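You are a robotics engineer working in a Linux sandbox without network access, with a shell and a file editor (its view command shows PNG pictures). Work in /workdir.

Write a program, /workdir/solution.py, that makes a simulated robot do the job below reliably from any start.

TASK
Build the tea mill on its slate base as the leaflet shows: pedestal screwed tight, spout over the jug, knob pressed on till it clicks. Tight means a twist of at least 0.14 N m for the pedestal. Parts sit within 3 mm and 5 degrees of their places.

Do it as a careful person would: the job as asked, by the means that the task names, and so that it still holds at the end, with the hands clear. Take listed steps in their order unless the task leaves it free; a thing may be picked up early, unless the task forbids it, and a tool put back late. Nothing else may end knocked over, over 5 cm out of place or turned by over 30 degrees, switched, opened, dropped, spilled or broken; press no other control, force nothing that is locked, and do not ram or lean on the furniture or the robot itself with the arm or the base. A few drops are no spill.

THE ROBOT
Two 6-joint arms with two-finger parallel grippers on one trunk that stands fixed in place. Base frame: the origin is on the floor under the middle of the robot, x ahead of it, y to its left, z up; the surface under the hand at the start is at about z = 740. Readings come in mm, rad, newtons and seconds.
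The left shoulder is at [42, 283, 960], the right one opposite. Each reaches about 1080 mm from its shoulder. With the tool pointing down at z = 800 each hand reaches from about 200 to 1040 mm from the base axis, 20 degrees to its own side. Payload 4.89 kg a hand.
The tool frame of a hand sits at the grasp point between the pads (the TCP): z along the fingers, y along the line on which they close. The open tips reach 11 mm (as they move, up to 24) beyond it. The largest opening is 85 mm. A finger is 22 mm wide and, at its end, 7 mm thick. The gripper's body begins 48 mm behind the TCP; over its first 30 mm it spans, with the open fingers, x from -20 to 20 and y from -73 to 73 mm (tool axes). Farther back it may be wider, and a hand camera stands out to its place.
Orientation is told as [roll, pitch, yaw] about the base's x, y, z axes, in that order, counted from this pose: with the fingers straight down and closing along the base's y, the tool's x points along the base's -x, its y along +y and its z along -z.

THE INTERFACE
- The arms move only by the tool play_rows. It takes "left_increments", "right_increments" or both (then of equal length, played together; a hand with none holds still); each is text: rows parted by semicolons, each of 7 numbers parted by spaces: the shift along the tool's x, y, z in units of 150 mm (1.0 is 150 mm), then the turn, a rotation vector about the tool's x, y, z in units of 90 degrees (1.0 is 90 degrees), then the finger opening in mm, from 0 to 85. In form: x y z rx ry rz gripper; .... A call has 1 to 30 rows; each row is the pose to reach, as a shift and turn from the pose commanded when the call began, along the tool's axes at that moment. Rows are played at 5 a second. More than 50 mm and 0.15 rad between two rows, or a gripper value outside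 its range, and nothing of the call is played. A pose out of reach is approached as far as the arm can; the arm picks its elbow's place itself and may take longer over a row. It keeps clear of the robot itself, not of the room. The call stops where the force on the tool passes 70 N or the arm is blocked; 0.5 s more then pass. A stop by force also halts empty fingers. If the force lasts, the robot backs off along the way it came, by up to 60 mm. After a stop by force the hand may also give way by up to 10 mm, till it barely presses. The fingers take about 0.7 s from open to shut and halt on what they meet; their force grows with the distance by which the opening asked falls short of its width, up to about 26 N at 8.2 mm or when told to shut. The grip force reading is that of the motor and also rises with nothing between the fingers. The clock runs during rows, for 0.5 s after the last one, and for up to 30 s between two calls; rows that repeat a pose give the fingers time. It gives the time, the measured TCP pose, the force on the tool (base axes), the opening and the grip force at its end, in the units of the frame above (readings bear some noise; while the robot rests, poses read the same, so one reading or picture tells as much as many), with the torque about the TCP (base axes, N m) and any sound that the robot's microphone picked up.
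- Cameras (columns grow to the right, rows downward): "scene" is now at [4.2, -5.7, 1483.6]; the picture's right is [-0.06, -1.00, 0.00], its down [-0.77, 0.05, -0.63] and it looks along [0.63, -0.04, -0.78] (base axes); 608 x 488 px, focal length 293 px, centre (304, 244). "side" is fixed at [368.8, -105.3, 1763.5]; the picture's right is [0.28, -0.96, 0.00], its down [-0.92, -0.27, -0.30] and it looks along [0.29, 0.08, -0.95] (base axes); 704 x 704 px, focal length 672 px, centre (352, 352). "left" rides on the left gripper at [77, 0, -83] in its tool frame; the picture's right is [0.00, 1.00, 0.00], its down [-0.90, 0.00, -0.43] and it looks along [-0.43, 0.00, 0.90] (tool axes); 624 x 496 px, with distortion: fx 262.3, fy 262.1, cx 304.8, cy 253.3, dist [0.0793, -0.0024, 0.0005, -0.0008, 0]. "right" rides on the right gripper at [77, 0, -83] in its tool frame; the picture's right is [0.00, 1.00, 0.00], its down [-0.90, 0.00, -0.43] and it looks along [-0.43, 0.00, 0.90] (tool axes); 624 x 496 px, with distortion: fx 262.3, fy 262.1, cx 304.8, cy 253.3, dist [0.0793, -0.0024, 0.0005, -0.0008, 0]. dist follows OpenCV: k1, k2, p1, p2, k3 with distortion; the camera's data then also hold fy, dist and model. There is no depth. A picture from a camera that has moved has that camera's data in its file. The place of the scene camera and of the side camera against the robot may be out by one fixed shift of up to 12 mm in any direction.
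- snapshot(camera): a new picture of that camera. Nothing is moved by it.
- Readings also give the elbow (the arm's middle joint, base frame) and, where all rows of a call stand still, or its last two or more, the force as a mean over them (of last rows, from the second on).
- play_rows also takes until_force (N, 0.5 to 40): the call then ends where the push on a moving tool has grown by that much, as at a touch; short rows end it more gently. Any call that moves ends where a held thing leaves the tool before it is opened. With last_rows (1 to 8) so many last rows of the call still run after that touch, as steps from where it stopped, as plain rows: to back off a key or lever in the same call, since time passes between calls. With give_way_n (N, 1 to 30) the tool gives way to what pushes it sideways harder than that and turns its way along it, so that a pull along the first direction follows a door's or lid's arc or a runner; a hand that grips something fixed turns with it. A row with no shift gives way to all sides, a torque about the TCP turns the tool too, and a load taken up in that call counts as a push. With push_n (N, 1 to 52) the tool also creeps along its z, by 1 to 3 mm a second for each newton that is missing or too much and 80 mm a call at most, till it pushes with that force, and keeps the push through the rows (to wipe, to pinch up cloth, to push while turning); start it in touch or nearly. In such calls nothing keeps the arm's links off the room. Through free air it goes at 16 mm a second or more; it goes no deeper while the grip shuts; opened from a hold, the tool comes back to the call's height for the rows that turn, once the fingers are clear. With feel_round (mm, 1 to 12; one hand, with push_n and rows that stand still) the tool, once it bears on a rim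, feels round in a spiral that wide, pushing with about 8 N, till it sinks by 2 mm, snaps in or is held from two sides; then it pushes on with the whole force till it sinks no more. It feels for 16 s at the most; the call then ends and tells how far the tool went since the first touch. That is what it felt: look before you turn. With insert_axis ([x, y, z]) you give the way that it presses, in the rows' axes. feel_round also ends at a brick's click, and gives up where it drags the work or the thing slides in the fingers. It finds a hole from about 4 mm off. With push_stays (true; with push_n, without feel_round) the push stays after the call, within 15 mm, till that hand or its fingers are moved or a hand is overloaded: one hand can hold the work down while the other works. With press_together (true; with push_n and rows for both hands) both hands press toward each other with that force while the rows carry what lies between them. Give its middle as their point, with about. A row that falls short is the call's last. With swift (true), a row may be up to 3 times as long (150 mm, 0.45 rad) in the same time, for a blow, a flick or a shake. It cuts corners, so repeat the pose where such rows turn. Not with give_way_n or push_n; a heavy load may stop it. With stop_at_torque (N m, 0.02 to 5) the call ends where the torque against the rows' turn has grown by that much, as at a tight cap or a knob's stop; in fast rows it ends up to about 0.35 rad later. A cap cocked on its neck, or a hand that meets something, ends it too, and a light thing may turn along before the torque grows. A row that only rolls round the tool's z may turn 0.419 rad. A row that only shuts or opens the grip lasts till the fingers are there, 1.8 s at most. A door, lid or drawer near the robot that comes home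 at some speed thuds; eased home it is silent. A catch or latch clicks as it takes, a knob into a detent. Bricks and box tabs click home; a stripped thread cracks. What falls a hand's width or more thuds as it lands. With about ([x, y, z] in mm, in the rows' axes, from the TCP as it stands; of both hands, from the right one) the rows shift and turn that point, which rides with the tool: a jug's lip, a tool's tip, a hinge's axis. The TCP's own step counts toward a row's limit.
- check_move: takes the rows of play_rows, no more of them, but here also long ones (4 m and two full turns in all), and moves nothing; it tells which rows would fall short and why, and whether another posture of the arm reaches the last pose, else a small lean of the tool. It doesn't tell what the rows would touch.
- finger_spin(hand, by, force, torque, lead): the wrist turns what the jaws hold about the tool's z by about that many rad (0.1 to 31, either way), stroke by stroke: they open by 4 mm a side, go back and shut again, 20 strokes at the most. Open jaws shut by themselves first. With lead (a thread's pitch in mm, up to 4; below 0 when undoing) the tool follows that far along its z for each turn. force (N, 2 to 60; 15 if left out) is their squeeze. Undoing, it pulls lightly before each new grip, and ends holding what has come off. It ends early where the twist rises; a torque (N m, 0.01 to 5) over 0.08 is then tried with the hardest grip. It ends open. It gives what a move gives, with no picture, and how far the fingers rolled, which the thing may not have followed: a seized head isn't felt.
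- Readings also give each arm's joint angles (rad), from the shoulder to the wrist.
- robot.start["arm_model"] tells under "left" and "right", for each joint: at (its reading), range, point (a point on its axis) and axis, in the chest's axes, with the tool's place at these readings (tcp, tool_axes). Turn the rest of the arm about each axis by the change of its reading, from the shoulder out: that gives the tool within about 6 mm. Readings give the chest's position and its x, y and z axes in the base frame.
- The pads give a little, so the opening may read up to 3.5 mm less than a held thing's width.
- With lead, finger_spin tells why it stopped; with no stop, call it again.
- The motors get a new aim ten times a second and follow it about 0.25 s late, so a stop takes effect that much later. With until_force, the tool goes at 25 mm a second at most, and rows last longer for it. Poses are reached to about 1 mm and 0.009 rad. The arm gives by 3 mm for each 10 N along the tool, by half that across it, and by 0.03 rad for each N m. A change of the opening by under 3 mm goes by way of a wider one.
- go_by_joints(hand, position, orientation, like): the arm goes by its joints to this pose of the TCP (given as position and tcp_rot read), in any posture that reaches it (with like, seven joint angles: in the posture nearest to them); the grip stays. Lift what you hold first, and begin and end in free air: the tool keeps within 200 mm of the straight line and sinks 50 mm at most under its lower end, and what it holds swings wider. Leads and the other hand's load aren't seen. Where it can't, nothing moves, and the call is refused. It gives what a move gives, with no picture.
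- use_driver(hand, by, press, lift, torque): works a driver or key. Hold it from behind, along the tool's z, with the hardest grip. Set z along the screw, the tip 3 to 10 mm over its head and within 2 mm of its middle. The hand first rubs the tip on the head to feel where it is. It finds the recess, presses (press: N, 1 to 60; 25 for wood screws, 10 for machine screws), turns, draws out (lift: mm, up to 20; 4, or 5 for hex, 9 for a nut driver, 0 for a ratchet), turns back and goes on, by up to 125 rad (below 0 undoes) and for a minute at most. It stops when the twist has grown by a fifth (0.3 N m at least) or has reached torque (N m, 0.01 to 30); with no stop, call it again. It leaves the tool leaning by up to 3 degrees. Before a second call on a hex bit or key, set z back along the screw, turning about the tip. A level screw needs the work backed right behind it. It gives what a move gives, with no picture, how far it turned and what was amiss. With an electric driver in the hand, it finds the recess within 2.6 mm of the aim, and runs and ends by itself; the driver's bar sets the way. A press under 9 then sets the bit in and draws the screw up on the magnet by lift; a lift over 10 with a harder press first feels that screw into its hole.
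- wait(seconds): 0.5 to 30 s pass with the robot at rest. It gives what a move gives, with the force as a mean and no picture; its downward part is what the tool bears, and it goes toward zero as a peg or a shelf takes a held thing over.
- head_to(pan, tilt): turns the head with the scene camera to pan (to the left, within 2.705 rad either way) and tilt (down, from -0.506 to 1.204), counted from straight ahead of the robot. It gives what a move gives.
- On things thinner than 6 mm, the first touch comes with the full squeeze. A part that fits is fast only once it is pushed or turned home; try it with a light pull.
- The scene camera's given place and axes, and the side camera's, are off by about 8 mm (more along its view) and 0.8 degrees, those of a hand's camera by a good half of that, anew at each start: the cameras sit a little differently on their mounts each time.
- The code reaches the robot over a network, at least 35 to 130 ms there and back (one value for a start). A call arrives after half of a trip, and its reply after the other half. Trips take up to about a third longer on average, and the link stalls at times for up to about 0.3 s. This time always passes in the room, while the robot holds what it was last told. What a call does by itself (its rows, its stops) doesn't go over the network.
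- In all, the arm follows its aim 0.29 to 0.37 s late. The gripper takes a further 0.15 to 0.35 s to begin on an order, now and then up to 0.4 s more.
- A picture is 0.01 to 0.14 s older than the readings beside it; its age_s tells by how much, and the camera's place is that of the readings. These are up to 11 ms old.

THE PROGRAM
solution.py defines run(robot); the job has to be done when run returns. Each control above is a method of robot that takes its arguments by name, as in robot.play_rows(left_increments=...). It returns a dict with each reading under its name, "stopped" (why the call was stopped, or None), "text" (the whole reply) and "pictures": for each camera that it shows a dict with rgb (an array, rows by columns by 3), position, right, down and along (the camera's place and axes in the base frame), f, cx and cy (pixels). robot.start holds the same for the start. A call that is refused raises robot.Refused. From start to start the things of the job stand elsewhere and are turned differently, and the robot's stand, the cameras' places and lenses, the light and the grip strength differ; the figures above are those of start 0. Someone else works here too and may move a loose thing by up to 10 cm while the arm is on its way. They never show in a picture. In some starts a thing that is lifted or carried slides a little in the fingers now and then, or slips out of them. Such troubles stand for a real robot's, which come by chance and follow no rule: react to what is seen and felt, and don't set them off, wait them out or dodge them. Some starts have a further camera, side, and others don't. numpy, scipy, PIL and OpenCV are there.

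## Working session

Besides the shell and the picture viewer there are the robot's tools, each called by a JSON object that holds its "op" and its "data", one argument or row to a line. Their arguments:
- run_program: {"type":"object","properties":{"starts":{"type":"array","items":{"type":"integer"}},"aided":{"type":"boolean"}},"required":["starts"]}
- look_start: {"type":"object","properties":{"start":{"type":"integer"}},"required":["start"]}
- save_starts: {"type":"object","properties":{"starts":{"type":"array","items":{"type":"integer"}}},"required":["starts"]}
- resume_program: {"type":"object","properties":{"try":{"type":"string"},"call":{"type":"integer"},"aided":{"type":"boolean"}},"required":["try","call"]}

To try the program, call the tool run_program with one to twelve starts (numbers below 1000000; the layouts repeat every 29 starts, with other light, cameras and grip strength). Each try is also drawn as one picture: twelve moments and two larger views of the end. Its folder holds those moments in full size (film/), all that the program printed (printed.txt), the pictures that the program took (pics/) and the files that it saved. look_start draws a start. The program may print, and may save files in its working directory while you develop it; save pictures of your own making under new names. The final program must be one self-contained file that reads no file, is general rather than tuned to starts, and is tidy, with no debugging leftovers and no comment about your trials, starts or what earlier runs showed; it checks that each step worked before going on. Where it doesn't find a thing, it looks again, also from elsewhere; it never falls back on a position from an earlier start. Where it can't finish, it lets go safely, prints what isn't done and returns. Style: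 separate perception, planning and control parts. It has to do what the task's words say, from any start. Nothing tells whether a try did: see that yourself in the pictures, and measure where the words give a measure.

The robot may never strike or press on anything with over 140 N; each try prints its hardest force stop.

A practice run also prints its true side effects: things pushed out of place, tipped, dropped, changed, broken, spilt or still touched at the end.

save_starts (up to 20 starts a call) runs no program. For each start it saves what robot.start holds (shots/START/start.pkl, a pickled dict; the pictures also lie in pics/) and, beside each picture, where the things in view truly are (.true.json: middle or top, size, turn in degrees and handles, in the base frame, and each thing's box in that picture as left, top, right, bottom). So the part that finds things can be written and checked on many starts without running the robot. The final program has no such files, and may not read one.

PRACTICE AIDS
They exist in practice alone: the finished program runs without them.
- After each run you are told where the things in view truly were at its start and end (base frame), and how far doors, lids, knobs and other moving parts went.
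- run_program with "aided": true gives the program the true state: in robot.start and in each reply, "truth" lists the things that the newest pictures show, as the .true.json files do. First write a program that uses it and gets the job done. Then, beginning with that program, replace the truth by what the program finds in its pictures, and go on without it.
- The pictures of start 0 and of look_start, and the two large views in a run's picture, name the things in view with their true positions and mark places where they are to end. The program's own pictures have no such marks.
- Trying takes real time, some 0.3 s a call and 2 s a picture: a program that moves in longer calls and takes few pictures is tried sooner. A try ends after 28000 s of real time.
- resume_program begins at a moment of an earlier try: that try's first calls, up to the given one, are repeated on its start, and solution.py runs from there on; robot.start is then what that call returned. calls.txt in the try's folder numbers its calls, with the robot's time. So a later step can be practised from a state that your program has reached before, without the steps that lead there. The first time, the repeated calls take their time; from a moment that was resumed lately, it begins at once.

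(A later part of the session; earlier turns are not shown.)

```bash
cd /workdir; cat src/h_job.py; cat dev/tail.py; cat dev/sum.py
```

```text
# =============================================================================
# The job
# =============================================================================

ATTEMPTS = 10
SCAN_OFFSETS = (0, 35, 70)
FINGER_ROOM = 9.0                  # how much wider than a part the fingers open to let it go
SPOUT_PLAY = 0.05


class Builder:
    """Builds the mill with one hand at a time, the other one parked."""

    def __init__(self, robot):
        self.scene = Scene()
        self.sounds = []
        self.hands = [Hand(robot, side, self.scene, self.sounds) for side in ("left", "right")]
        self.hand = self.hands[0]
        self.carried = None
        self.attempts = Counter()
        self.scan_offsets = cycle(SCAN_OFFSETS)

    def use(self, hand):
        if hand is not self.hand:
            self.park()
            self.hand = hand
        return hand

    def park(self):
        self.hand.travel(parking(self.hand.arm), WIDEST)

    def heard(self, sound):
        return any(sound in line for line in self.sounds)

    # --- Looking ---------------------------------------------------------------

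    def look_at(self, target, rise, count=1, eyes=(), but=()):
        """Pictures of a target from so many sides, other than those of the given eyes."""
        hand, pictures = self.hand, []
        for _ in range(count):
            seen_from = [*eyes, *(picture.pose.origin for picture in pictures)]
            hand.travel(hand.planner.viewpoint(hand.pose, target, rise, hand.gap, hand.held, seen_from, but))
            pictures.append(hand.picture())
        return pictures

    def scan_table(self):
        """Pictures of the whole table from both hands, each time from other places."""
        pictures, offset = [], next(self.scan_offsets)
        for hand in self.hands:
            hand.glide(parking(hand.arm))
        for hand in self.hands:
            for pose in scanning(hand.arm, offset):
                hand.glide(pose)
                pictures.append(hand.picture())
            hand.glide(parking(hand.arm))
        return pictures

    def view_slate(self):
        """The slate, and close pictures from all round that agree on where it is."""
        for _ in range(3):
            pictures = []
            for pose in self.hand.planner.views_of_slate(self.hand.gap):
                self.hand.travel(pose)
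                pictures.append(self.hand.picture())
            slate = find_slate(SLATE, pictures, square(self.scene.slate.middle, 260), self.scene.table)
            if slate and min(colour_likeness(slate, [picture]) for picture in pictures) > 0.85 * slate.likeness:
                return slate, pictures
            self.scene.slate = find_slate(SLATE, pictures[-1:], TABLE_AREA, self.scene.table) or self.scene.slate
        raise Trouble("the slate doesn't show clearly")

    def calibrate(self, pictures):
        """Calibrate both cameras on close views of the slate and on these views of the table."""
        sightings = [(self.scene.slate, pictures)]
        for hand in self.hands:
            self.use(hand)
            sightings.append(self.view_slate())
        self.scene.calibrate([hand.camera for hand in self.hands], sightings, pictures)

    def survey(self):
        """Find the slate, calibrate the cameras, and find the parts."""
        for _ in SCAN_OFFSETS:
            pictures = self.scan_table()
            for hand in self.hands:
                hand.camera.balance([picture for picture in pictures if picture.camera is hand.camera])
            if self.scene.lay_out(pictures):
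                break
        else:
            raise Trouble("the slate isn't to be seen")
        self.calibrate(pictures)
        self.scene.map_table(pictures)
        self.scene.search(PARTS, pictures)

    def look_round(self, part):
        """Look for a part round about where it was last seen, and for what it may have upset there."""
        scene, place = self.scene, np.r_[self.scene.last_seen[part][:2], self.scene.table]
        self.use(min(self.hands, key=lambda hand: norm(hand.arm.shoulder - place) - 150 * (hand is self.hand)))
        pictures = self.look_at(place, 190, 4)
        scene.notice_moves(pictures)
        scene.track_slate(pictures)
        scene.search([part], pictures, square(place, 220))
        if part not in scene.loose:
            scene.search_above(part, pictures)
        if not scene.last_seen:
            scene.recheck(pictures)

    def find_strays(self):
        """Find again the parts that have gone astray: near their last places, or else anywhere."""
        scene, sought = self.scene, set()
        while strays := [part for part in scene.last_seen if part not in sought]:
            sought.add(strays[0])
            self.look_round(strays[0])
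        if any(part not in scene.loose for part in scene.missing()):
            self.park()
            pictures = self.scan_table()
            scene.track_slate(showing(scene.slate, pictures))
            scene.search(scene.missing(), pictures)

    def confirm(self, part, pictures):
        self.scene.notice_moves(pictures, part)
        if not self.scene.refit(part, pictures):
            self.scene.lose(part, self.scene.loose[part].middle)
            raise Trouble("it isn't where it was")

    # --- Taking and setting down ---------------------------------------------------

    def best_grasp(self, part):
        grasp = self.hand.planner.grasp(part, self.hand.pose)
        if grasp.cost >= 100:
            raise Trouble("the fingers can't get at it")
        return grasp

    def choose_hand(self, part):
        def cost(hand):
            distance = norm(self.scene.loose[part].middle - hand.arm.shoulder)
            return (min(hand.planner.grasp(part, hand.pose).cost, 200) + distance / 500 + 0.1 * (hand is not self.hand)
                    + 20 * (not hand.planner.reaches(self.scene.seat(part).origin)))
        return self.use(min(self.hands, key=cost))

    def go_astride(self, grasp):
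        """Bring the open fingers gently down to a grasp's pose; they back off if they meet something."""
        hand = self.hand
        hand.travel(grasp.hover, grasp.opening)
        hand.settle(grasp.hover)
        if hand.advance(grasp.pose, 5) and norm(hand.pose.origin - grasp.pose.origin) > 3.5:
            hand.glide(grasp.hover, 10)
            raise Trouble("the fingers met something on the way to it")
        hand.settle(grasp.pose)

    def take_hold(self, part):
        """Look at a loose part from three sides and shut the fingers on it; gives the grasp."""
        hand = self.choose_hand(part)
        eye = hand.planner.grasp(part, hand.pose).hover.outward(CAMERA_IN_TOOL)
        pictures = self.look_at(self.scene.loose[part].middle, 110, 2, [eye], [part])
        self.confirm(part, pictures)
        grasp = self.best_grasp(part)
        hand.travel(grasp.hover, grasp.opening)
        self.confirm(part, pictures + [hand.picture()])
        grasp = self.best_grasp(part)
        self.go_astride(grasp)
        try:
            hand.grip(self.scene.loose[part], grasp.width)
        except Trouble:
            hand.open(grasp.opening)
            hand.glide(grasp.hover, 10)
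            raise
        del self.scene.loose[part]
        self.carried = part
        return grasp

    def let_go(self, part):
        """Open the fingers and draw them clear of the part."""
        hand = self.hand
        depth = fingertip(hand.gap) - hand.held.points[:, 2].min()
        self.scene.loose[part] = hand.open(hand.gap + FINGER_ROOM)
        hand.withdraw(depth + HOVER)

    def set_down(self, part):
        """Stand the held part on a free spot from where it can be taken to its seat."""
        hand, seat = self.hand, self.scene.seat(part).origin
        able = [other.planner for other in self.hands if other.planner.reaches(seat)]

        def suits(place):
            return any(planner.reaches(place) for planner in able)

        hand.picture()
        for _ in range(3):
            goal = hand.planner.resting(hand.held, hand.gap, hand.pose, suits)
            planned = hand.held
            hand.travel(goal.shifted(UP * HOVER))
            hand.picture()
            if planned.pose.axis @ hand.held.pose.axis > np.cos(0.1):
                hand.advance(goal.shifted(-UP * 8), 3)
                if hand.pose.origin[2] < goal.origin[2] + 8:
                    return self.let_go(part)
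                self.scene.rule_out(hand.load.middle)
                hand.glide(hand.pose.shifted(UP * HOVER), 10)
        raise Trouble("it can't be set down")

    # --- Fitting ---------------------------------------------------------------------

    def seated_pose(self, part):
        """The tool's pose with the held part on its seat."""
        hand = self.hand
        goal = hand.planner.seating(part, hand.held, hand.gap, hand.pose)
        if goal is None:
            raise Trouble("the hand can't put it on its seat")
        return goal

    def sight_seat(self, part):
        """Bring the held part, the slate and the part below up to date."""
        scene, pictures = self.scene, [self.hand.picture()]
        if not scene.track_slate(pictures):
            pictures = self.look_at(scene.slate.middle, 260, 2)
            if not scene.track_slate(pictures):
                raise Trouble("the slate isn't where it was")
        if part.base:
            scene.refit_built(part.base, pictures)

    def aim(self, part):
        """Bring the held part just over its seat; gives the tool's pose with the part seated."""
        hand, rise = self.hand, UP * (part.entry + HOVER)
        hover = hand.planner.aloft(self.seated_pose(part).shifted(rise), hand_boxes(hand.gap, hand.held))
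        for _ in range(5):
            hand.travel(hover)
            self.sight_seat(part)
            goal = self.seated_pose(part)
            hover = goal.shifted(rise)
            if norm(hand.pose.twist_to(hover) * [1, 1, 0.4, 50, 50, 25]) < 4:
                mouth = goal.shifted(UP * (part.entry + 3))
                hand.glide(mouth, 8)
                hand.settle(mouth)
                return goal
        raise Trouble("its seat doesn't keep still")

    def insert(self, part):
        """Lower the held part till it bears on its seat."""
        hand = self.hand
        allowed = 7.0 if part.fastening == "screw" else max(2.0, 0.45 * part.entry)
        for feel in (False, False, True):
            goal = self.aim(part)
            hand.advance(goal.shifted(-UP * 4), 3)
            if feel and (hand.pose.origin - goal.origin)[2] > allowed:
                hand.press(8, feel_round=3)
            if (hand.pose.origin - goal.origin)[2] <= allowed or self.heard("snap"):
                return
            hand.glide(Pose(np.r_[hand.pose.origin[:2], goal.origin[2] + part.entry + HOVER], hand.pose.axes), 10)
        raise Trouble("it doesn't go onto its seat")

    def inspect(self, part):
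        """Look at a part that was let go on its seat; tells whether it sits right."""
        pictures = [self.hand.picture()]
        pictures += self.look_at(self.scene.loose[part].middle, 100, eyes=[pictures[0].pose.origin], but=[part])
        self.scene.track_slate(pictures)
        if part.base:
            self.scene.refit_built(part.base, pictures)
        return self.scene.check_seated(part, pictures)

    def screw_tight(self, part):
        """Screw the part between the fingers down its stud; tells whether it came tight."""
        hand = self.hand
        self.scene.loose[part] = Thing(part.shape, self.scene.seat(part))
        tight = any(hand.spin(12) for _ in range(4))
        hand.withdraw(part.shape.body.height - part.tips + HOVER)
        return tight

    def snap_on(self):
        """Press the held part on till it clicks, then centre it over the stud; tells whether it clicked."""
        hand = self.hand
        for force in (8, 14, 20):
            if not self.heard("snap"):
                hand.press(force)
        if self.heard("snap"):
            hand.settle(hand.pose.shifted((self.scene.stud - hand.load.middle) * [1, 1, 0]))
        return self.heard("snap")

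    def fasten(self, part):
        """Make fast the held part, which bears on its seat, let it go and check it."""
        if part.fastening == "screw":
            fast = self.screw_tight(part)
        else:
            fast = part.fastening != "snap" or self.snap_on()
            self.let_go(part)
        if not self.inspect(part):
            raise Trouble("it doesn't sit right")
        if not fast:
            self.scene.loose[part] = self.scene.built.pop(part)
            raise Trouble("it didn't come fast")
        self.sounds.clear()
        for hand in self.hands:
            hand.planner.setbacks.clear()

    def handle(self, part):
        """Take a loose part one step on: upright, within reach of its seat, or onto it."""
        if part not in self.scene.loose:
            raise Trouble("it isn't to be seen")
        lying, threaded = self.scene.lies(part), self.scene.on_thread(part)
        grasp = self.take_hold(part)
        hand = self.hand
        if threaded:
            hand.spin(-4)
            return self.fasten(part)
        hand.glide(hand.pose.shifted(UP * (grasp.depth + 10)), 10)
        if lying or not hand.planner.reaches(self.scene.seat(part).origin):
            return self.set_down(part)
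        self.insert(part)
        if part.fastening == "screw":
            hand.press(6)
        self.fasten(part)

    def turn_spout(self):
        """Take the spout between the fingers and swing it over the jug."""
        pinches = {hand: hand.planner.spout_pinch(SPOUT_DISH, hand.pose) for hand in self.hands}
        hand = self.use(min(pinches, key=lambda hand: pinches[hand][0].cost))
        pinch, arc = pinches[hand]
        if pinch.cost >= 100:
            raise Trouble("the fingers can't get at the spout")
        self.go_astride(pinch)
        hand.open(pinch.width)
        hand.follow(arc + arc[-1:])
        hand.settle(arc[-1])
        hand.open(pinch.opening)
        hand.withdraw(pinch.depth + HOVER)
        self.scene.built[SPOUT_DISH] = Thing(DISH, self.scene.seat(SPOUT_DISH))

    def review(self):
        """Look over the whole mill and turn its spout if need be; tells whether all was in place."""
        scene = self.scene
        pictures = self.look_at(scene.seat(SPOUT_DISH).outward([55, 0, 22]), 150, 3, but=[SPOUT_DISH])
        if not scene.track_slate(pictures):
            raise Trouble("the slate isn't where it was")
        scene.recheck(pictures)
        if scene.missing():
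            return False
        if scene.spout_error(SPOUT_DISH, pictures) > SPOUT_PLAY:
            self.turn_spout()
            return False
        return True

    # --- The steps ---------------------------------------------------------------------

    def next_part(self):
        """The part to handle next, or None. Lying parts are stood up first; the rest keep the leaflet's order."""
        missing = self.scene.missing()
        lying = [part for part in missing if self.scene.lies(part) and self.attempts[part] < 3]
        return next(iter(lying + missing), None)

    def step(self):
        """Do the next thing that is to be done; tells whether the mill is finished."""
        try:
            if self.hand.held:
                self.set_down(self.carried)
            self.find_strays()
            part = self.next_part()
            if not part:
                return self.review()
            self.handle(part)
            return False
        except Dropped:
            self.scene.lose(self.carried, self.hand.pose.origin)
            self.hand.open(self.hand.gap + 60)
            self.hand.withdraw(40)
            raise

    def build(self):
        """Take step after step, starting anew after each trouble."""
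        self.survey()
        finished = False
        while not finished:
            part = self.next_part()
            name = part.name if part else "mill"
            self.attempts[part] += 1
            if self.attempts[part] > ATTEMPTS:
                raise Stuck(f"the {name} couldn't be brought into place")
            try:
                finished = self.step()
            except Trouble as trouble:
                print(f"{name}: {trouble}")
                self.hand.planner.setbacks.append(self.hand.goal)

    def finish(self):
        """Leave the hands empty and clear, and tell what is missing."""
        try:
            if self.hand.held:
                self.set_down(self.carried)
            if self.scene.slate:
                self.park()
        except Trouble as trouble:
            print(f"The hand couldn't be cleared: {trouble}.")
        if self.scene.missing():
            print("Not fitted:", ", ".join(part.name for part in self.scene.missing()))


def run(robot):
    builder = Builder(robot)
    try:
        builder.build()
        print("The tea mill is built.")
    except (Trouble, Stuck) as trouble:
        print(f"The job isn't done: {trouble}.")
    finally:
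        builder.finish()


# ---- dev logging ----
import pickle as _pk, time as _tm, functools as _ft
np.set_printoptions(precision=2, suppress=True, linewidth=200)
_KEY={'pedestal':PEDESTAL,'serving jug':JUG,'sipping cup':CUP,'spout dish':DISH,'blue seal ring':RING,'valve core':CORE,'brewing pot':POT,'steel strainer':STRAINER,'brewing pot lid':LID,'wooden knob':KNOB,'slate base':SLATE}
_ST={'n':0,'clock':0,'truth':None,'log':[],'f':None}
def _say(*a):
    print(f"[{_ST['n']} {_ST['clock']:.0f}s]",*a,file=_ST['f'],flush=True)
def _desc(t):
    if t is None: return 'None'
    s=f"{t.shape.name} {t.middle.round(1)} foot {t.pose.origin[2]:.1f} tilt {np.degrees(t.pose.tilt):.1f} yaw {np.degrees(t.pose.yaw):.1f} s {t.support:.2f} l {t.likeness:.2f}"
    tt=[x for x in _ST['truth'] or [] if _KEY.get(x['name']) is t.shape]
    if tt:
        c=t.middle+(11*t.pose.axes[:,0] if t.shape is DISH else 0)
        x=min(tt,key=lambda x:norm(c-x['centre'])); s+=f" | err {(c-x['centre']).round(1)} tilt {x['tilt']} yaw {x['yaw']}"
    return s
class _Proxy:
    def __init__(s,r): s._r=r; s.start=r.start; s.Refused=r.Refused
    def __getattr__(s,name):
        def call(**k):
            try: r=getattr(s._r,name)(**k)
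            except s._r.Refused as e:
                _ST['n']+=1; _ST['log'].append((name,k,('refused',str(e)))); _say('REFUSED',e); raise
            _ST['n']+=1; _ST['clock']=r.get('clock',_ST['clock'])
            if name=='snapshot' and r.get('truth'): _ST['truth']=r['truth']
            q=dict(r); q['pictures']={c:{a:b for a,b in p.items() if a!='rgb'} for c,p in (r.get('pictures') or {}).items()}
            _ST['log'].append((name,k,q))
            ex=[l for l in r['text'].split('\n') if l.startswith(('heard','fingers rolled','the right tool','the left tool'))]
            if r.get('stopped') or ex or 'push_n' in k:
                h='left' if 'left_increments' in k or k.get('hand')=='left' else 'right'
                _say('   ',name,{a:b for a,b in k.items() if 'incr' not in a},(r['stopped'] or '')[:110],ex,r[h+'_position'],'F',r[h+'_wrist_force'],'gap',r[h+'_finger_gap'])
            return r
        return call
def _wrap(cls,name,after=None,before=None):
    f=getattr(cls,name)
    @_ft.wraps(f)
    def g(s,*a,**k):
        if before: _say(before(s,*a))
        r=f(s,*a,**k)
        if after: _say(after(s,r,*a))
        return r
    setattr(cls,name,g)
_wrap(Scene,'search',after=lambda s,r,parts,*a:'search\n'+'\n'.join('      '+p.name+': '+_desc(s.loose.get(p)) for p in parts))
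_wrap(Scene,'calibrate',after=lambda s,r,cams,*a:f'table {s.table:.2f} boards {len(s.boards)} leaflet {s.leaflet is not None} '+_desc(s.slate)+' '+str([c.error*[1,1,1,1e3,1e3,1e3] for c in cams]))
_wrap(Scene,'refit',after=lambda s,r,p,pics:f'  refit {r} '+_desc(s.loose.get(p)))
_wrap(Scene,'lose',after=lambda s,r,p,pl:f'  LOSE {p.name} {pl}')
_wrap(Scene,'track_slate',after=lambda s,r,pics:f'  slate {r} {s.slate.pose.origin} {np.degrees(s.slate.pose.yaw):.2f}')
_wrap(Scene,'refit_built',after=lambda s,r,p,pics:'  base '+_desc(r))
_wrap(Scene,'search_above',after=lambda s,r,p,pics:f'  search_above {p.name}: '+_desc(s.loose.get(p)))
_wrap(Scene,'recheck',after=lambda s,r,pics:f'  recheck missing {[p.name for p in s.missing()]}')
_wrap(Scene,'spout_error',after=lambda s,r,p,pics:f'  spout error {np.degrees(r):.1f} '+_desc(s.built.get(p)))
_wrap(Builder,'turn_spout',before=lambda s:'TURN SPOUT')
_wrap(Builder,'scan_table',before=lambda s:'SCAN')
_mis=Scene.misfit
def _cs(s,part,pictures,_f=Scene.check_seated):
    got=[]
    Scene.misfit=lambda s,p,t:(got.append((_mis(s,p,t),t)),got[-1][0])[1]
    r=_f(s,part,pictures); Scene.misfit=_mis
    _say('  CHECK',r,np.array(got[-1][0])*[1,1,57.3] if got else '',_desc(got[-1][1]) if got else '')
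    return r
Scene.check_seated=_cs
_wrap(Builder,'handle',before=lambda s,p:'HANDLE '+p.name)
_wrap(Builder,'set_down',before=lambda s,p:'SET DOWN '+p.name)
_wrap(Builder,'look_round',before=lambda s,p:'LOOK ROUND '+p.name)
_wrap(Builder,'take_hold',after=lambda s,g,p:f'  held by {s.hand.side} cost {g.cost:.2f} gap {s.hand.gap} at {s.hand.held.pose.origin} axis {s.hand.held.pose.axis}')
_wrap(Builder,'aim',after=lambda s,g,p:f'  aimed {g.origin} off {s.hand.pose.origin-g.origin}')
_wrap(Builder,'fasten',before=lambda s,p:f'  FASTEN foot off {s.hand.load.pose.origin-s.scene.seat(p).origin if s.hand.held else None}')
_ih=in_hand
def in_hand(held,pic):
    r=_ih(held,pic)
    _say('  in hand',None if r is None else f'{(r.pose.origin-held.pose.origin)} dtilt {np.degrees(np.arccos(min(1,r.pose.axis@held.pose.axis))):.1f} gap {pic.boxes[0,0,1]*2:.1f} '+_desc(r.at(pic.tool@r.pose)))
    return r
_print=print
def print(*a,**k):
    if 'file' not in k: _say('PRINT',*a)
    _print(*a,**k)
_run=run
def run(robot,logname='log.txt',dump=True):
    _ST['f']=open(logname,'w'); t0=_tm.process_time()
    try: _run(_Proxy(robot))
    finally:
        _say('cpu',round(_tm.process_time()-t0),'MB',__import__('resource').getrusage(0).ru_maxrss//1024)
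        st=dict(robot.start); st.pop('pictures',None)
        if dump: _pk.dump((st,_ST['log']),open('replies.pkl','wb'))
"summary of runs: final true offsets from the slate and troubles"
import sys,glob,pickle,re,numpy as np
for d in sorted(glob.glob(f'/workdir/runs/{sys.argv[1]}_start*')):
    print('==',d[14:])
    try: L=open(d+'/log.txt').read().split('\n')
    except OSError: continue
    for l in L:
        if re.search(r'PRINT|cpu|TURN|SCAN|search_above|CHECK False|REFUSED|feel_round|SET DOWN',l) and not l.startswith('[0 '): print('  ',l[:170])
    worst=[]
    for l in L:
        m=re.search(r'(refit True|in hand).*?\] (?:dtilt.*?gap \S+ )?',l); e=re.search(r'err \[(.*?)\]',l)
        if m and e:
            v=np.array(e.group(1).split(),float)
            if np.linalg.norm(v)>2.5: print('   BIG',l[:190])
```

{"op": "run_program", "data": {
  "starts": [98,100,95,99,105,106,108,109],
  "aided": true
}}

```text
start 98: the program ran to its end; ended at 1011 s after 390 calls; force stops 0; side effects: none; picture: runs/017_start98/film.png
truly, at the start (base frame, mm): slate base middle [406.0, -1.0, 756.0], turned 10.0 degrees; spout dish middle [485.0, -199.0, 763.0], turned -91.0 degrees; blue seal ring middle [549.0, 312.0, 752.0], turned 171.0 degrees; valve core middle [582.0, 75.0, 753.0], turned -32.0 degrees; brewing pot middle [381.0, 241.0, 769.0], turned 96.0 degrees; steel strainer middle [453.0, 432.0, 755.0], turned 108.0 degrees; brewing pot lid middle [687.0, 343.0, 759.0], turned -132.0 degrees; serving jug middle [570.0, -378.0, 766.0], turned -174.0 degrees; sipping cup middle [574.0, -191.0, 766.0], turned -72.0 degrees; sipping cup middle [684.0, -302.0, 766.0], turned -137.0 degrees; pedestal middle [581.0, 411.0, 772.0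], turned -64.0 degrees; wooden knob middle [379.0, -180.0, 750.0], turned -100.0 degrees; mill parts board middle [580.0, 270.0, 750.0], turned -90.0 degrees; mill ware board middle [583.0, -220.0, 744.0], turned -86.0 degrees; tea mill leaflet middle [868.0, -13.0, 873.0], turned -89.0 degrees
truly, at the end (base frame, mm): slate base middle [406.0, -1.0, 756.0], turned 10.0 degrees; spout dish middle [340.0, 1.0, 832.0], turned 10.0 degrees; blue seal ring middle [329.0, -1.0, 833.0], turned 127.0 degrees; valve core middle [330.0, -2.0, 849.0], turned -47.0 degrees; brewing pot middle [328.0, 0.0, 866.0], turned 67.0 degrees; steel strainer middle [330.0, 0.0, 889.0], turned 48.0 degrees; brewing pot lid middle [330.0, -1.0, 909.0], turned -176.0 degrees; serving jug middle [406.0, 11.0, 784.0], turned 97.0 degrees; sipping cup middle [485.0, 50.0, 774.0], turned -42.0 degrees; sipping cup middle [499.0, -24.0, 774.0], turned -107.0 degrees; pedestal middle [330.0, -2.0, 792.0], turned -117.0 degrees; wooden knob middle [330.0, -1.0, 922.0], turned -70.0 degrees
The tea mill is built.

start 100: the program ran to its end; ended at 1115 s after 451 calls; force stops 0; side effects: none; picture: runs/017_start100/film.png
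truly, at the start (base frame, mm): slate base middle [510.0, -12.0, 756.0], turned -167.0 degrees; spout dish middle [440.0, -301.0, 761.0], turned -80.0 degrees; blue seal ring middle [418.0, 162.0, 744.0], turned 167.0 degrees; valve core middle [472.0, 310.0, 753.0], turned 81.0 degrees; brewing pot middle [611.0, 169.0, 777.0], turned -8.0 degrees; steel strainer middle [560.0, 318.0, 763.0], turned 114.0 degrees; brewing pot lid middle [762.0, 314.0, 758.0], turned -133.0 degrees; serving jug middle [715.0, -112.0, 768.0], turned 110.0 degrees; sipping cup middle [652.0, -239.0, 766.0], turned -1.0 degrees; sipping cup middle [721.0, -365.0, 762.0], turned 106.0 degrees; pedestal middle [706.0, 109.0, 772.0], turned -177.0 degrees; wooden knob middle [513.0, -198.0, 758.0], turned 11.0 degrees; mill parts board middle [632.0, 237.0, 750.0], turned -93.0 degrees; mill ware board middle [574.0, -308.0, 744.0], turned -105.0 degrees; tea mill leaflet middle [888.0, -93.0, 873.0], turned -89.0 degrees
truly, at the end (base frame, mm): slate base middle [510.0, -12.0, 756.0], turned -167.0 degrees; spout dish middle [574.0, -9.0, 832.0], turned -166.0 degrees; blue seal ring middle [585.0, -6.0, 833.0], turned 152.0 degrees; valve core middle [585.0, -7.0, 849.0], turned 51.0 degrees; brewing pot middle [585.0, -6.0, 866.0], turned -23.0 degrees; steel strainer middle [585.0, -7.0, 889.0], turned 85.0 degrees; brewing pot lid middle [584.0, -8.0, 909.0], turned -166.0 degrees; serving jug middle [510.0, -26.0, 784.0], turned 125.0 degrees; sipping cup middle [433.0, -67.0, 774.0], turned 59.0 degrees; sipping cup middle [415.0, 5.0, 774.0], turned -15.0 degrees; pedestal middle [585.0, -7.0, 792.0], turned 175.0 degrees; wooden knob middle [584.0, -8.0, 922.0], turned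 27.0 degrees
The tea mill is built.

start 95: the program ran to its end; ended at 950 s after 370 calls; force stops 0; side effects: none; picture: runs/017_start95/film.png
truly, at the start (base frame, mm): slate base middle [585.0, -30.0, 756.0], turned -90.0 degrees; spout dish middle [541.0, -382.0, 763.0], turned -30.0 degrees; blue seal ring middle [415.0, 168.0, 744.0], turned 171.0 degrees; valve core middle [547.0, 180.0, 761.0], turned 30.0 degrees; brewing pot middle [702.0, 380.0, 769.0], turned -30.0 degrees; steel strainer middle [717.0, 255.0, 763.0], turned 104.0 degrees; brewing pot lid middle [821.0, 295.0, 751.0], turned -20.0 degrees; serving jug middle [754.0, -418.0, 768.0], turned 173.0 degrees; sipping cup middle [717.0, -46.0, 758.0], turned 112.0 degrees; sipping cup middle [560.0, -260.0, 766.0], turned -144.0 degrees; pedestal middle [735.0, 66.0, 772.0], turned -147.0 degrees; wooden knob middle [468.0, -42.0, 750.0], turned 141.0 degrees; mill ware board middle [633.0, -296.0, 744.0], turned -85.0 degrees; mill parts board middle [630.0, 220.0, 750.0], turned -90.0 degrees; tea mill leaflet middle [905.0, -47.0, 873.0], turned -97.0 degrees
truly, at the end (base frame, mm): slate base middle [585.0, -30.0, 756.0], turned -90.0 degrees; spout dish middle [597.0, 34.0, 832.0], turned -90.0 degrees; blue seal ring middle [598.0, 45.0, 833.0], turned 170.0 degrees; valve core middle [598.0, 45.0, 849.0], turned 15.0 degrees; brewing pot middle [598.0, 45.0, 866.0], turned -60.0 degrees; steel strainer middle [598.0, 45.0, 889.0], turned 89.0 degrees; brewing pot lid middle [597.0, 45.0, 909.0], turned -50.0 degrees; serving jug middle [597.0, -33.0, 784.0], turned -172.0 degrees; sipping cup middle [549.0, -118.0, 774.0], turned 143.0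 degrees; sipping cup middle [621.0, -117.0, 774.0], turned -99.0 degrees; pedestal middle [597.0, 45.0, 792.0], turned -141.0 degrees; wooden knob middle [597.0, 45.0, 922.0], turned 141.0 degrees
The tea mill is built.

start 99: the program ran to its end; ended at 957 s after 394 calls; force stops 0; side effects: none; picture: runs/017_start99/film.png
truly, at the start (base frame, mm): slate base middle [535.0, 20.0, 756.0], turned -90.0 degrees; spout dish middle [493.0, -217.0, 763.0], turned -93.0 degrees; blue seal ring middle [428.0, 391.0, 744.0], turned -7.0 degrees; valve core middle [415.0, 258.0, 753.0], turned -66.0 degrees; brewing pot middle [673.0, 107.0, 769.0], turned 11.0 degrees; steel strainer middle [664.0, 205.0, 763.0], turned 8.0 degrees; brewing pot lid middle [577.0, 433.0, 751.0], turned -11.0 degrees; serving jug middle [546.0, -341.0, 772.0], turned -97.0 degrees; sipping cup middle [684.0, -61.0, 758.0], turned 3.0 degrees; sipping cup middle [604.0, -256.0, 766.0], turned 19.0 degrees; pedestal middle [360.0, 18.0, 772.0], turned -79.0 degrees; wooden knob middle [732.0, -232.0, 750.0], turned 150.0 degrees; mill ware board middle [580.0, -230.0, 744.0], turned -90.0 degrees; mill parts board middle [580.0, 270.0, 750.0], turned -90.0 degrees; tea mill leaflet middle [849.0, 24.0, 873.0], turned -85.0 degrees
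truly, at the end (base frame, mm): slate base middle [535.0, 20.0, 756.0], turned -90.0 degrees; spout dish middle [547.0, 84.0, 832.0], turned -90.0 degrees; blue seal ring middle [547.0, 94.0, 833.0], turned -38.0 degrees; valve core middle [547.0, 94.0, 849.0], turned -81.0 degrees; brewing pot middle [546.0, 94.0, 866.0], turned 11.0 degrees; steel strainer middle [546.0, 95.0, 889.0], turned -7.0 degrees; brewing pot lid middle [546.0, 94.0, 909.0], turned -41.0 degrees; serving jug middle [547.0, 18.0, 784.0], turned -81.0 degrees; sipping cup middle [572.0, -68.0, 774.0], turned 33.0 degrees; sipping cup middle [498.0, -68.0, 774.0], turned 79.0 degrees; pedestal middle [547.0, 95.0, 792.0], turned -72.0 degrees; wooden knob middle [546.0, 94.0, 922.0], turned 180.0 degrees
The tea mill is built.

start 105: the program ran to its end; ended at 1080 s after 442 calls; force stops 0; side effects: none; picture: runs/017_start105/film.png
truly, at the start (base frame, mm): slate base middle [535.0, 70.0, 756.0], turned -90.0 degrees; spout dish middle [457.0, -157.0, 763.0], turned -35.0 degrees; blue seal ring middle [397.0, 146.0, 744.0], turned 170.0 degrees; valve core middle [435.0, 419.0, 753.0], turned 139.0 degrees; brewing pot middle [664.0, 97.0, 769.0], turned -48.0 degrees; steel strainer middle [515.0, 363.0, 763.0], turned 72.0 degrees; brewing pot lid middle [710.0, 368.0, 756.0], turned 40.0 degrees; serving jug middle [512.0, -332.0, 767.0], turned -179.0 degrees; sipping cup middle [650.0, -327.0, 758.0], turned 173.0 degrees; sipping cup middle [751.0, -242.0, 758.0], turned 23.0 degrees; pedestal middle [667.0, 208.0, 776.0], turned 156.0 degrees; wooden knob middle [649.0, -165.0, 758.0], turned -101.0 degrees; mill parts board middle [580.0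, 320.0, 750.0], turned -90.0 degrees; mill ware board middle [580.0, -180.0, 744.0], turned -90.0 degrees; tea mill leaflet middle [845.0, 79.0, 873.0], turned -87.0 degrees
truly, at the end (base frame, mm): slate base middle [535.0, 71.0, 756.0], turned -90.0 degrees; spout dish middle [546.0, 135.0, 832.0], turned -90.0 degrees; blue seal ring middle [546.0, 146.0, 833.0], turned -178.0 degrees; valve core middle [546.0, 146.0, 849.0], turned 109.0 degrees; brewing pot middle [546.0, 145.0, 866.0], turned -48.0 degrees; steel strainer middle [546.0, 145.0, 889.0], turned 42.0 degrees; brewing pot lid middle [546.0, 145.0, 909.0], turned 23.0 degrees; serving jug middle [547.0, 68.0, 784.0], turned 63.0 degrees; sipping cup middle [573.0, -17.0, 774.0], turned -174.0 degrees; sipping cup middle [497.0, -18.0, 774.0], turned 22.0 degrees; pedestal middle [547.0, 146.0, 792.0], turned 162.0 degrees; wooden knob middle [546.0, 145.0, 922.0], turned -72.0 degrees
The tea mill is built.

start 106: the program ran to its end; ended at 1231 s after 485 calls; force stops 0; side effects: none; picture: runs/017_start106/film.png
truly, at the start (base frame, mm): slate base middle [565.0, -9.0, 756.0], turned 166.0 degrees; spout dish middle [471.0, -186.0, 763.0], turned 161.0 degrees; blue seal ring middle [537.0, 394.0, 744.0], turned 91.0 degrees; valve core middle [462.0, 326.0, 753.0], turned 174.0 degrees; brewing pot middle [622.0, 184.0, 777.0], turned 30.0 degrees; steel strainer middle [772.0, 312.0, 755.0], turned 111.0 degrees; brewing pot lid middle [500.0, 251.0, 759.0], turned -92.0 degrees; serving jug middle [399.0, -312.0, 766.0], turned -89.0 degrees; sipping cup middle [766.0, -259.0, 758.0], turned -29.0 degrees; sipping cup middle [577.0, -395.0,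 758.0], turned 45.0 degrees; pedestal middle [477.0, 175.0, 780.0], turned -152.0 degrees; wooden knob middle [723.0, -427.0, 750.0], turned 110.0 degrees; mill parts board middle [580.0, 220.0, 750.0], turned -90.0 degrees; mill ware board middle [580.0, -280.0, 744.0], turned -90.0 degrees; tea mill leaflet middle [830.0, 8.0, 873.0], turned -88.0 degrees
truly, at the end (base frame, mm): slate base middle [577.0, -74.0, 756.0], turned 170.0 degrees; spout dish middle [638.0, -97.0, 832.0], turned 170.0 degrees; blue seal ring middle [649.0, -100.0, 833.0], turned 46.0 degrees; valve core middle [648.0, -99.0, 849.0], turned 144.0 degrees; brewing pot middle [647.0, -99.0, 866.0], turned 15.0 degrees; steel strainer middle [648.0, -99.0, 889.0], turned 81.0 degrees; brewing pot lid middle [649.0, -99.0, 909.0], turned -122.0 degrees; serving jug middle [571.0, -84.0, 784.0], turned -36.0 degrees; sipping cup middle [496.0, -21.0, 774.0], turned 15.0 degrees; sipping cup middle [484.0, -94.0, 774.0], turned 120.0 degrees; pedestal middle [648.0, -99.0, 792.0], turned 26.0 degrees; wooden knob middle [649.0, -99.0, 922.0], turned 140.0 degrees
pedestal: it slipped out of the fingers
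jug: it isn't where it was
spout dish: it slipped out of the fingers
The tea mill is built.

start 108: the program ran to its end; ended at 929 s after 272 calls; force stops 6, the hardest at 86 N; side effects: none; picture: runs/017_start108/film.png
truly, at the start (base frame, mm): slate base middle [529.0, -32.0, 756.0], turned -91.0 degrees; spout dish middle [481.0, -357.0, 763.0], turned 179.0 degrees; blue seal ring middle [515.0, 318.0, 751.0], turned 10.0 degrees; valve core middle [633.0, 172.0, 761.0], turned 2.0 degrees; brewing pot middle [412.0, 334.0, 769.0], turned -59.0 degrees; steel strainer middle [337.0, 227.0, 755.0], turned 61.0 degrees; brewing pot lid middle [599.0, 403.0, 751.0], turned 55.0 degrees; serving jug middle [674.0, -230.0, 776.0], turned -71.0 degrees; sipping cup middle [652.0, -82.0, 758.0], turned -92.0 degrees; sipping cup middle [647.0, -427.0, 758.0], turned 69.0 degrees; pedestal middle [759.0, 319.0, 772.0], turned -38.0 degrees; wooden knob middle [309.0, -60.0, 750.0], turned 169.0 degrees; mill ware board middle [581.0, -282.0, 744.0], turned -87.0 degrees; mill parts board middle [580.0, 220.0, 750.0], turned -90.0 degrees; tea mill leaflet middle [851.0, -89.0, 873.0], turned -95.0 degrees
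truly, at the end (base frame, mm): slate base middle [529.0, -32.0, 756.0], turned -90.0 degrees; spout dish middle [541.0, 31.0, 832.0], turned -91.0 degrees; blue seal ring middle [541.0, 42.0, 833.0], turned -32.0 degrees; valve core middle [633.0, 172.0, 761.0], turned 2.0 degrees; brewing pot middle [412.0, 334.0, 769.0], turned -59.0 degrees; steel strainer middle [337.0, 227.0, 755.0], turned 61.0 degrees; brewing pot lid middle [599.0, 403.0, 751.0], turned 55.0 degrees; serving jug middle [542.0, -36.0, 784.0], turned -86.0 degrees; sipping cup middle [490.0, -119.0, 774.0], turned -79.0 degrees; sipping cup middle [564.0, -121.0, 774.0], turned 99.0 degrees; pedestal middle [541.0, 43.0, 792.0], turned -61.0 degrees; wooden knob middle [309.0, -60.0, 750.0], turned 169.0 degrees
valve core: the arm didn't get there: stopped in row 30 (right hand): the force on the tool passed its limit at 70 N (the readings are from after the stop); the commanded pose is now the measured one
valve core: the arm didn't get there: stopped in row 4 (right hand): the force on the tool passed its limit at 70 N (the readings are from after the stop); the commanded pose is now the measured one
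valve core: the arm didn't get there: stopped in row 30 (right hand): the force on the tool passed its limit at 70 N (the readings are from after the stop); the commanded pose is now the measured one
valve core: the arm didn't get there: stopped in row 4 (right hand): the force on the tool passed its limit at 70 N (the readings are from after the stop); the commanded pose is now the measured one
valve core: the arm didn't get there: stopped in row 26 (right hand): the force on the tool passed its limit at 86 N (the readings are from after the stop); the commanded pose is now the measured one
valve core: the arm didn't get there: stopped in row 18 (right hand): the force on the tool passed its limit at 70 N (the readings are from after the stop); the commanded pose is now the measured one
valve core: there is no clear way for the arm
valve core: there is no clear way for the arm
valve core: it isn't where it was
The job isn't done: the valve core couldn't be brought into place.
The hand couldn't be cleared: the arm didn't get there: it fell short.
Not fitted: valve core, pot, strainer, lid, knob

start 109: the program ran to its end; ended at 956 s after 360 calls; force stops 0; side effects: none; picture: runs/017_start109/film.png
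truly, at the start (base frame, mm): slate base middle [495.0, 17.0, 756.0], turned -2.0 degrees; spout dish middle [372.0, -170.0, 755.0], turned -140.0 degrees; blue seal ring middle [368.0, 278.0, 744.0], turned 145.0 degrees; valve core middle [566.0, 461.0, 753.0], turned -65.0 degrees; brewing pot middle [367.0, 157.0, 769.0], turned -155.0 degrees; steel strainer middle [503.0, 216.0, 761.0], turned -132.0 degrees; brewing pot lid middle [403.0, 476.0, 751.0], turned 79.0 degrees; serving jug middle [616.0, -293.0, 772.0], turned 75.0 degrees; sipping cup middle [475.0, -339.0, 758.0], turned 156.0 degrees; sipping cup middle [773.0, -214.0, 758.0], turned 148.0 degrees; pedestal middle [716.0, 423.0, 776.0], turned 134.0 degrees; wooden knob middle [653.0, -360.0, 750.0], turned -52.0 degrees; mill parts board middle [580.0, 320.0, 750.0], turned -90.0 degrees; mill ware board middle [580.0, -180.0, 744.0], turned -90.0 degrees; tea mill leaflet middle [836.0, 74.0, 873.0], turned -89.0 degrees
truly, at the end (base frame, mm): slate base middle [495.0, 17.0, 756.0], turned -2.0 degrees; spout dish middle [432.0, 31.0, 832.0], turned -3.0 degrees; blue seal ring middle [421.0, 31.0, 833.0], turned 116.0 degrees; valve core middle [422.0, 32.0, 849.0], turned -126.0 degrees; brewing pot middle [422.0, 32.0, 866.0], turned -170.0 degrees; steel strainer middle [421.0, 33.0, 889.0], turned -146.0 degrees; brewing pot lid middle [421.0, 32.0, 909.0], turned 19.0 degrees; serving jug middle [497.0, 29.0, 784.0], turned 120.0 degrees; sipping cup middle [584.0, 52.0, 774.0], turned -123.0 degrees; sipping cup middle [582.0, -22.0, 774.0], turned 164.0 degrees; pedestal middle [420.0, 31.0, 792.0], turned 106.0 degrees; wooden knob middle [421.0, 32.0, 922.0], turned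 -7.0 degrees
The tea mill is built.
```

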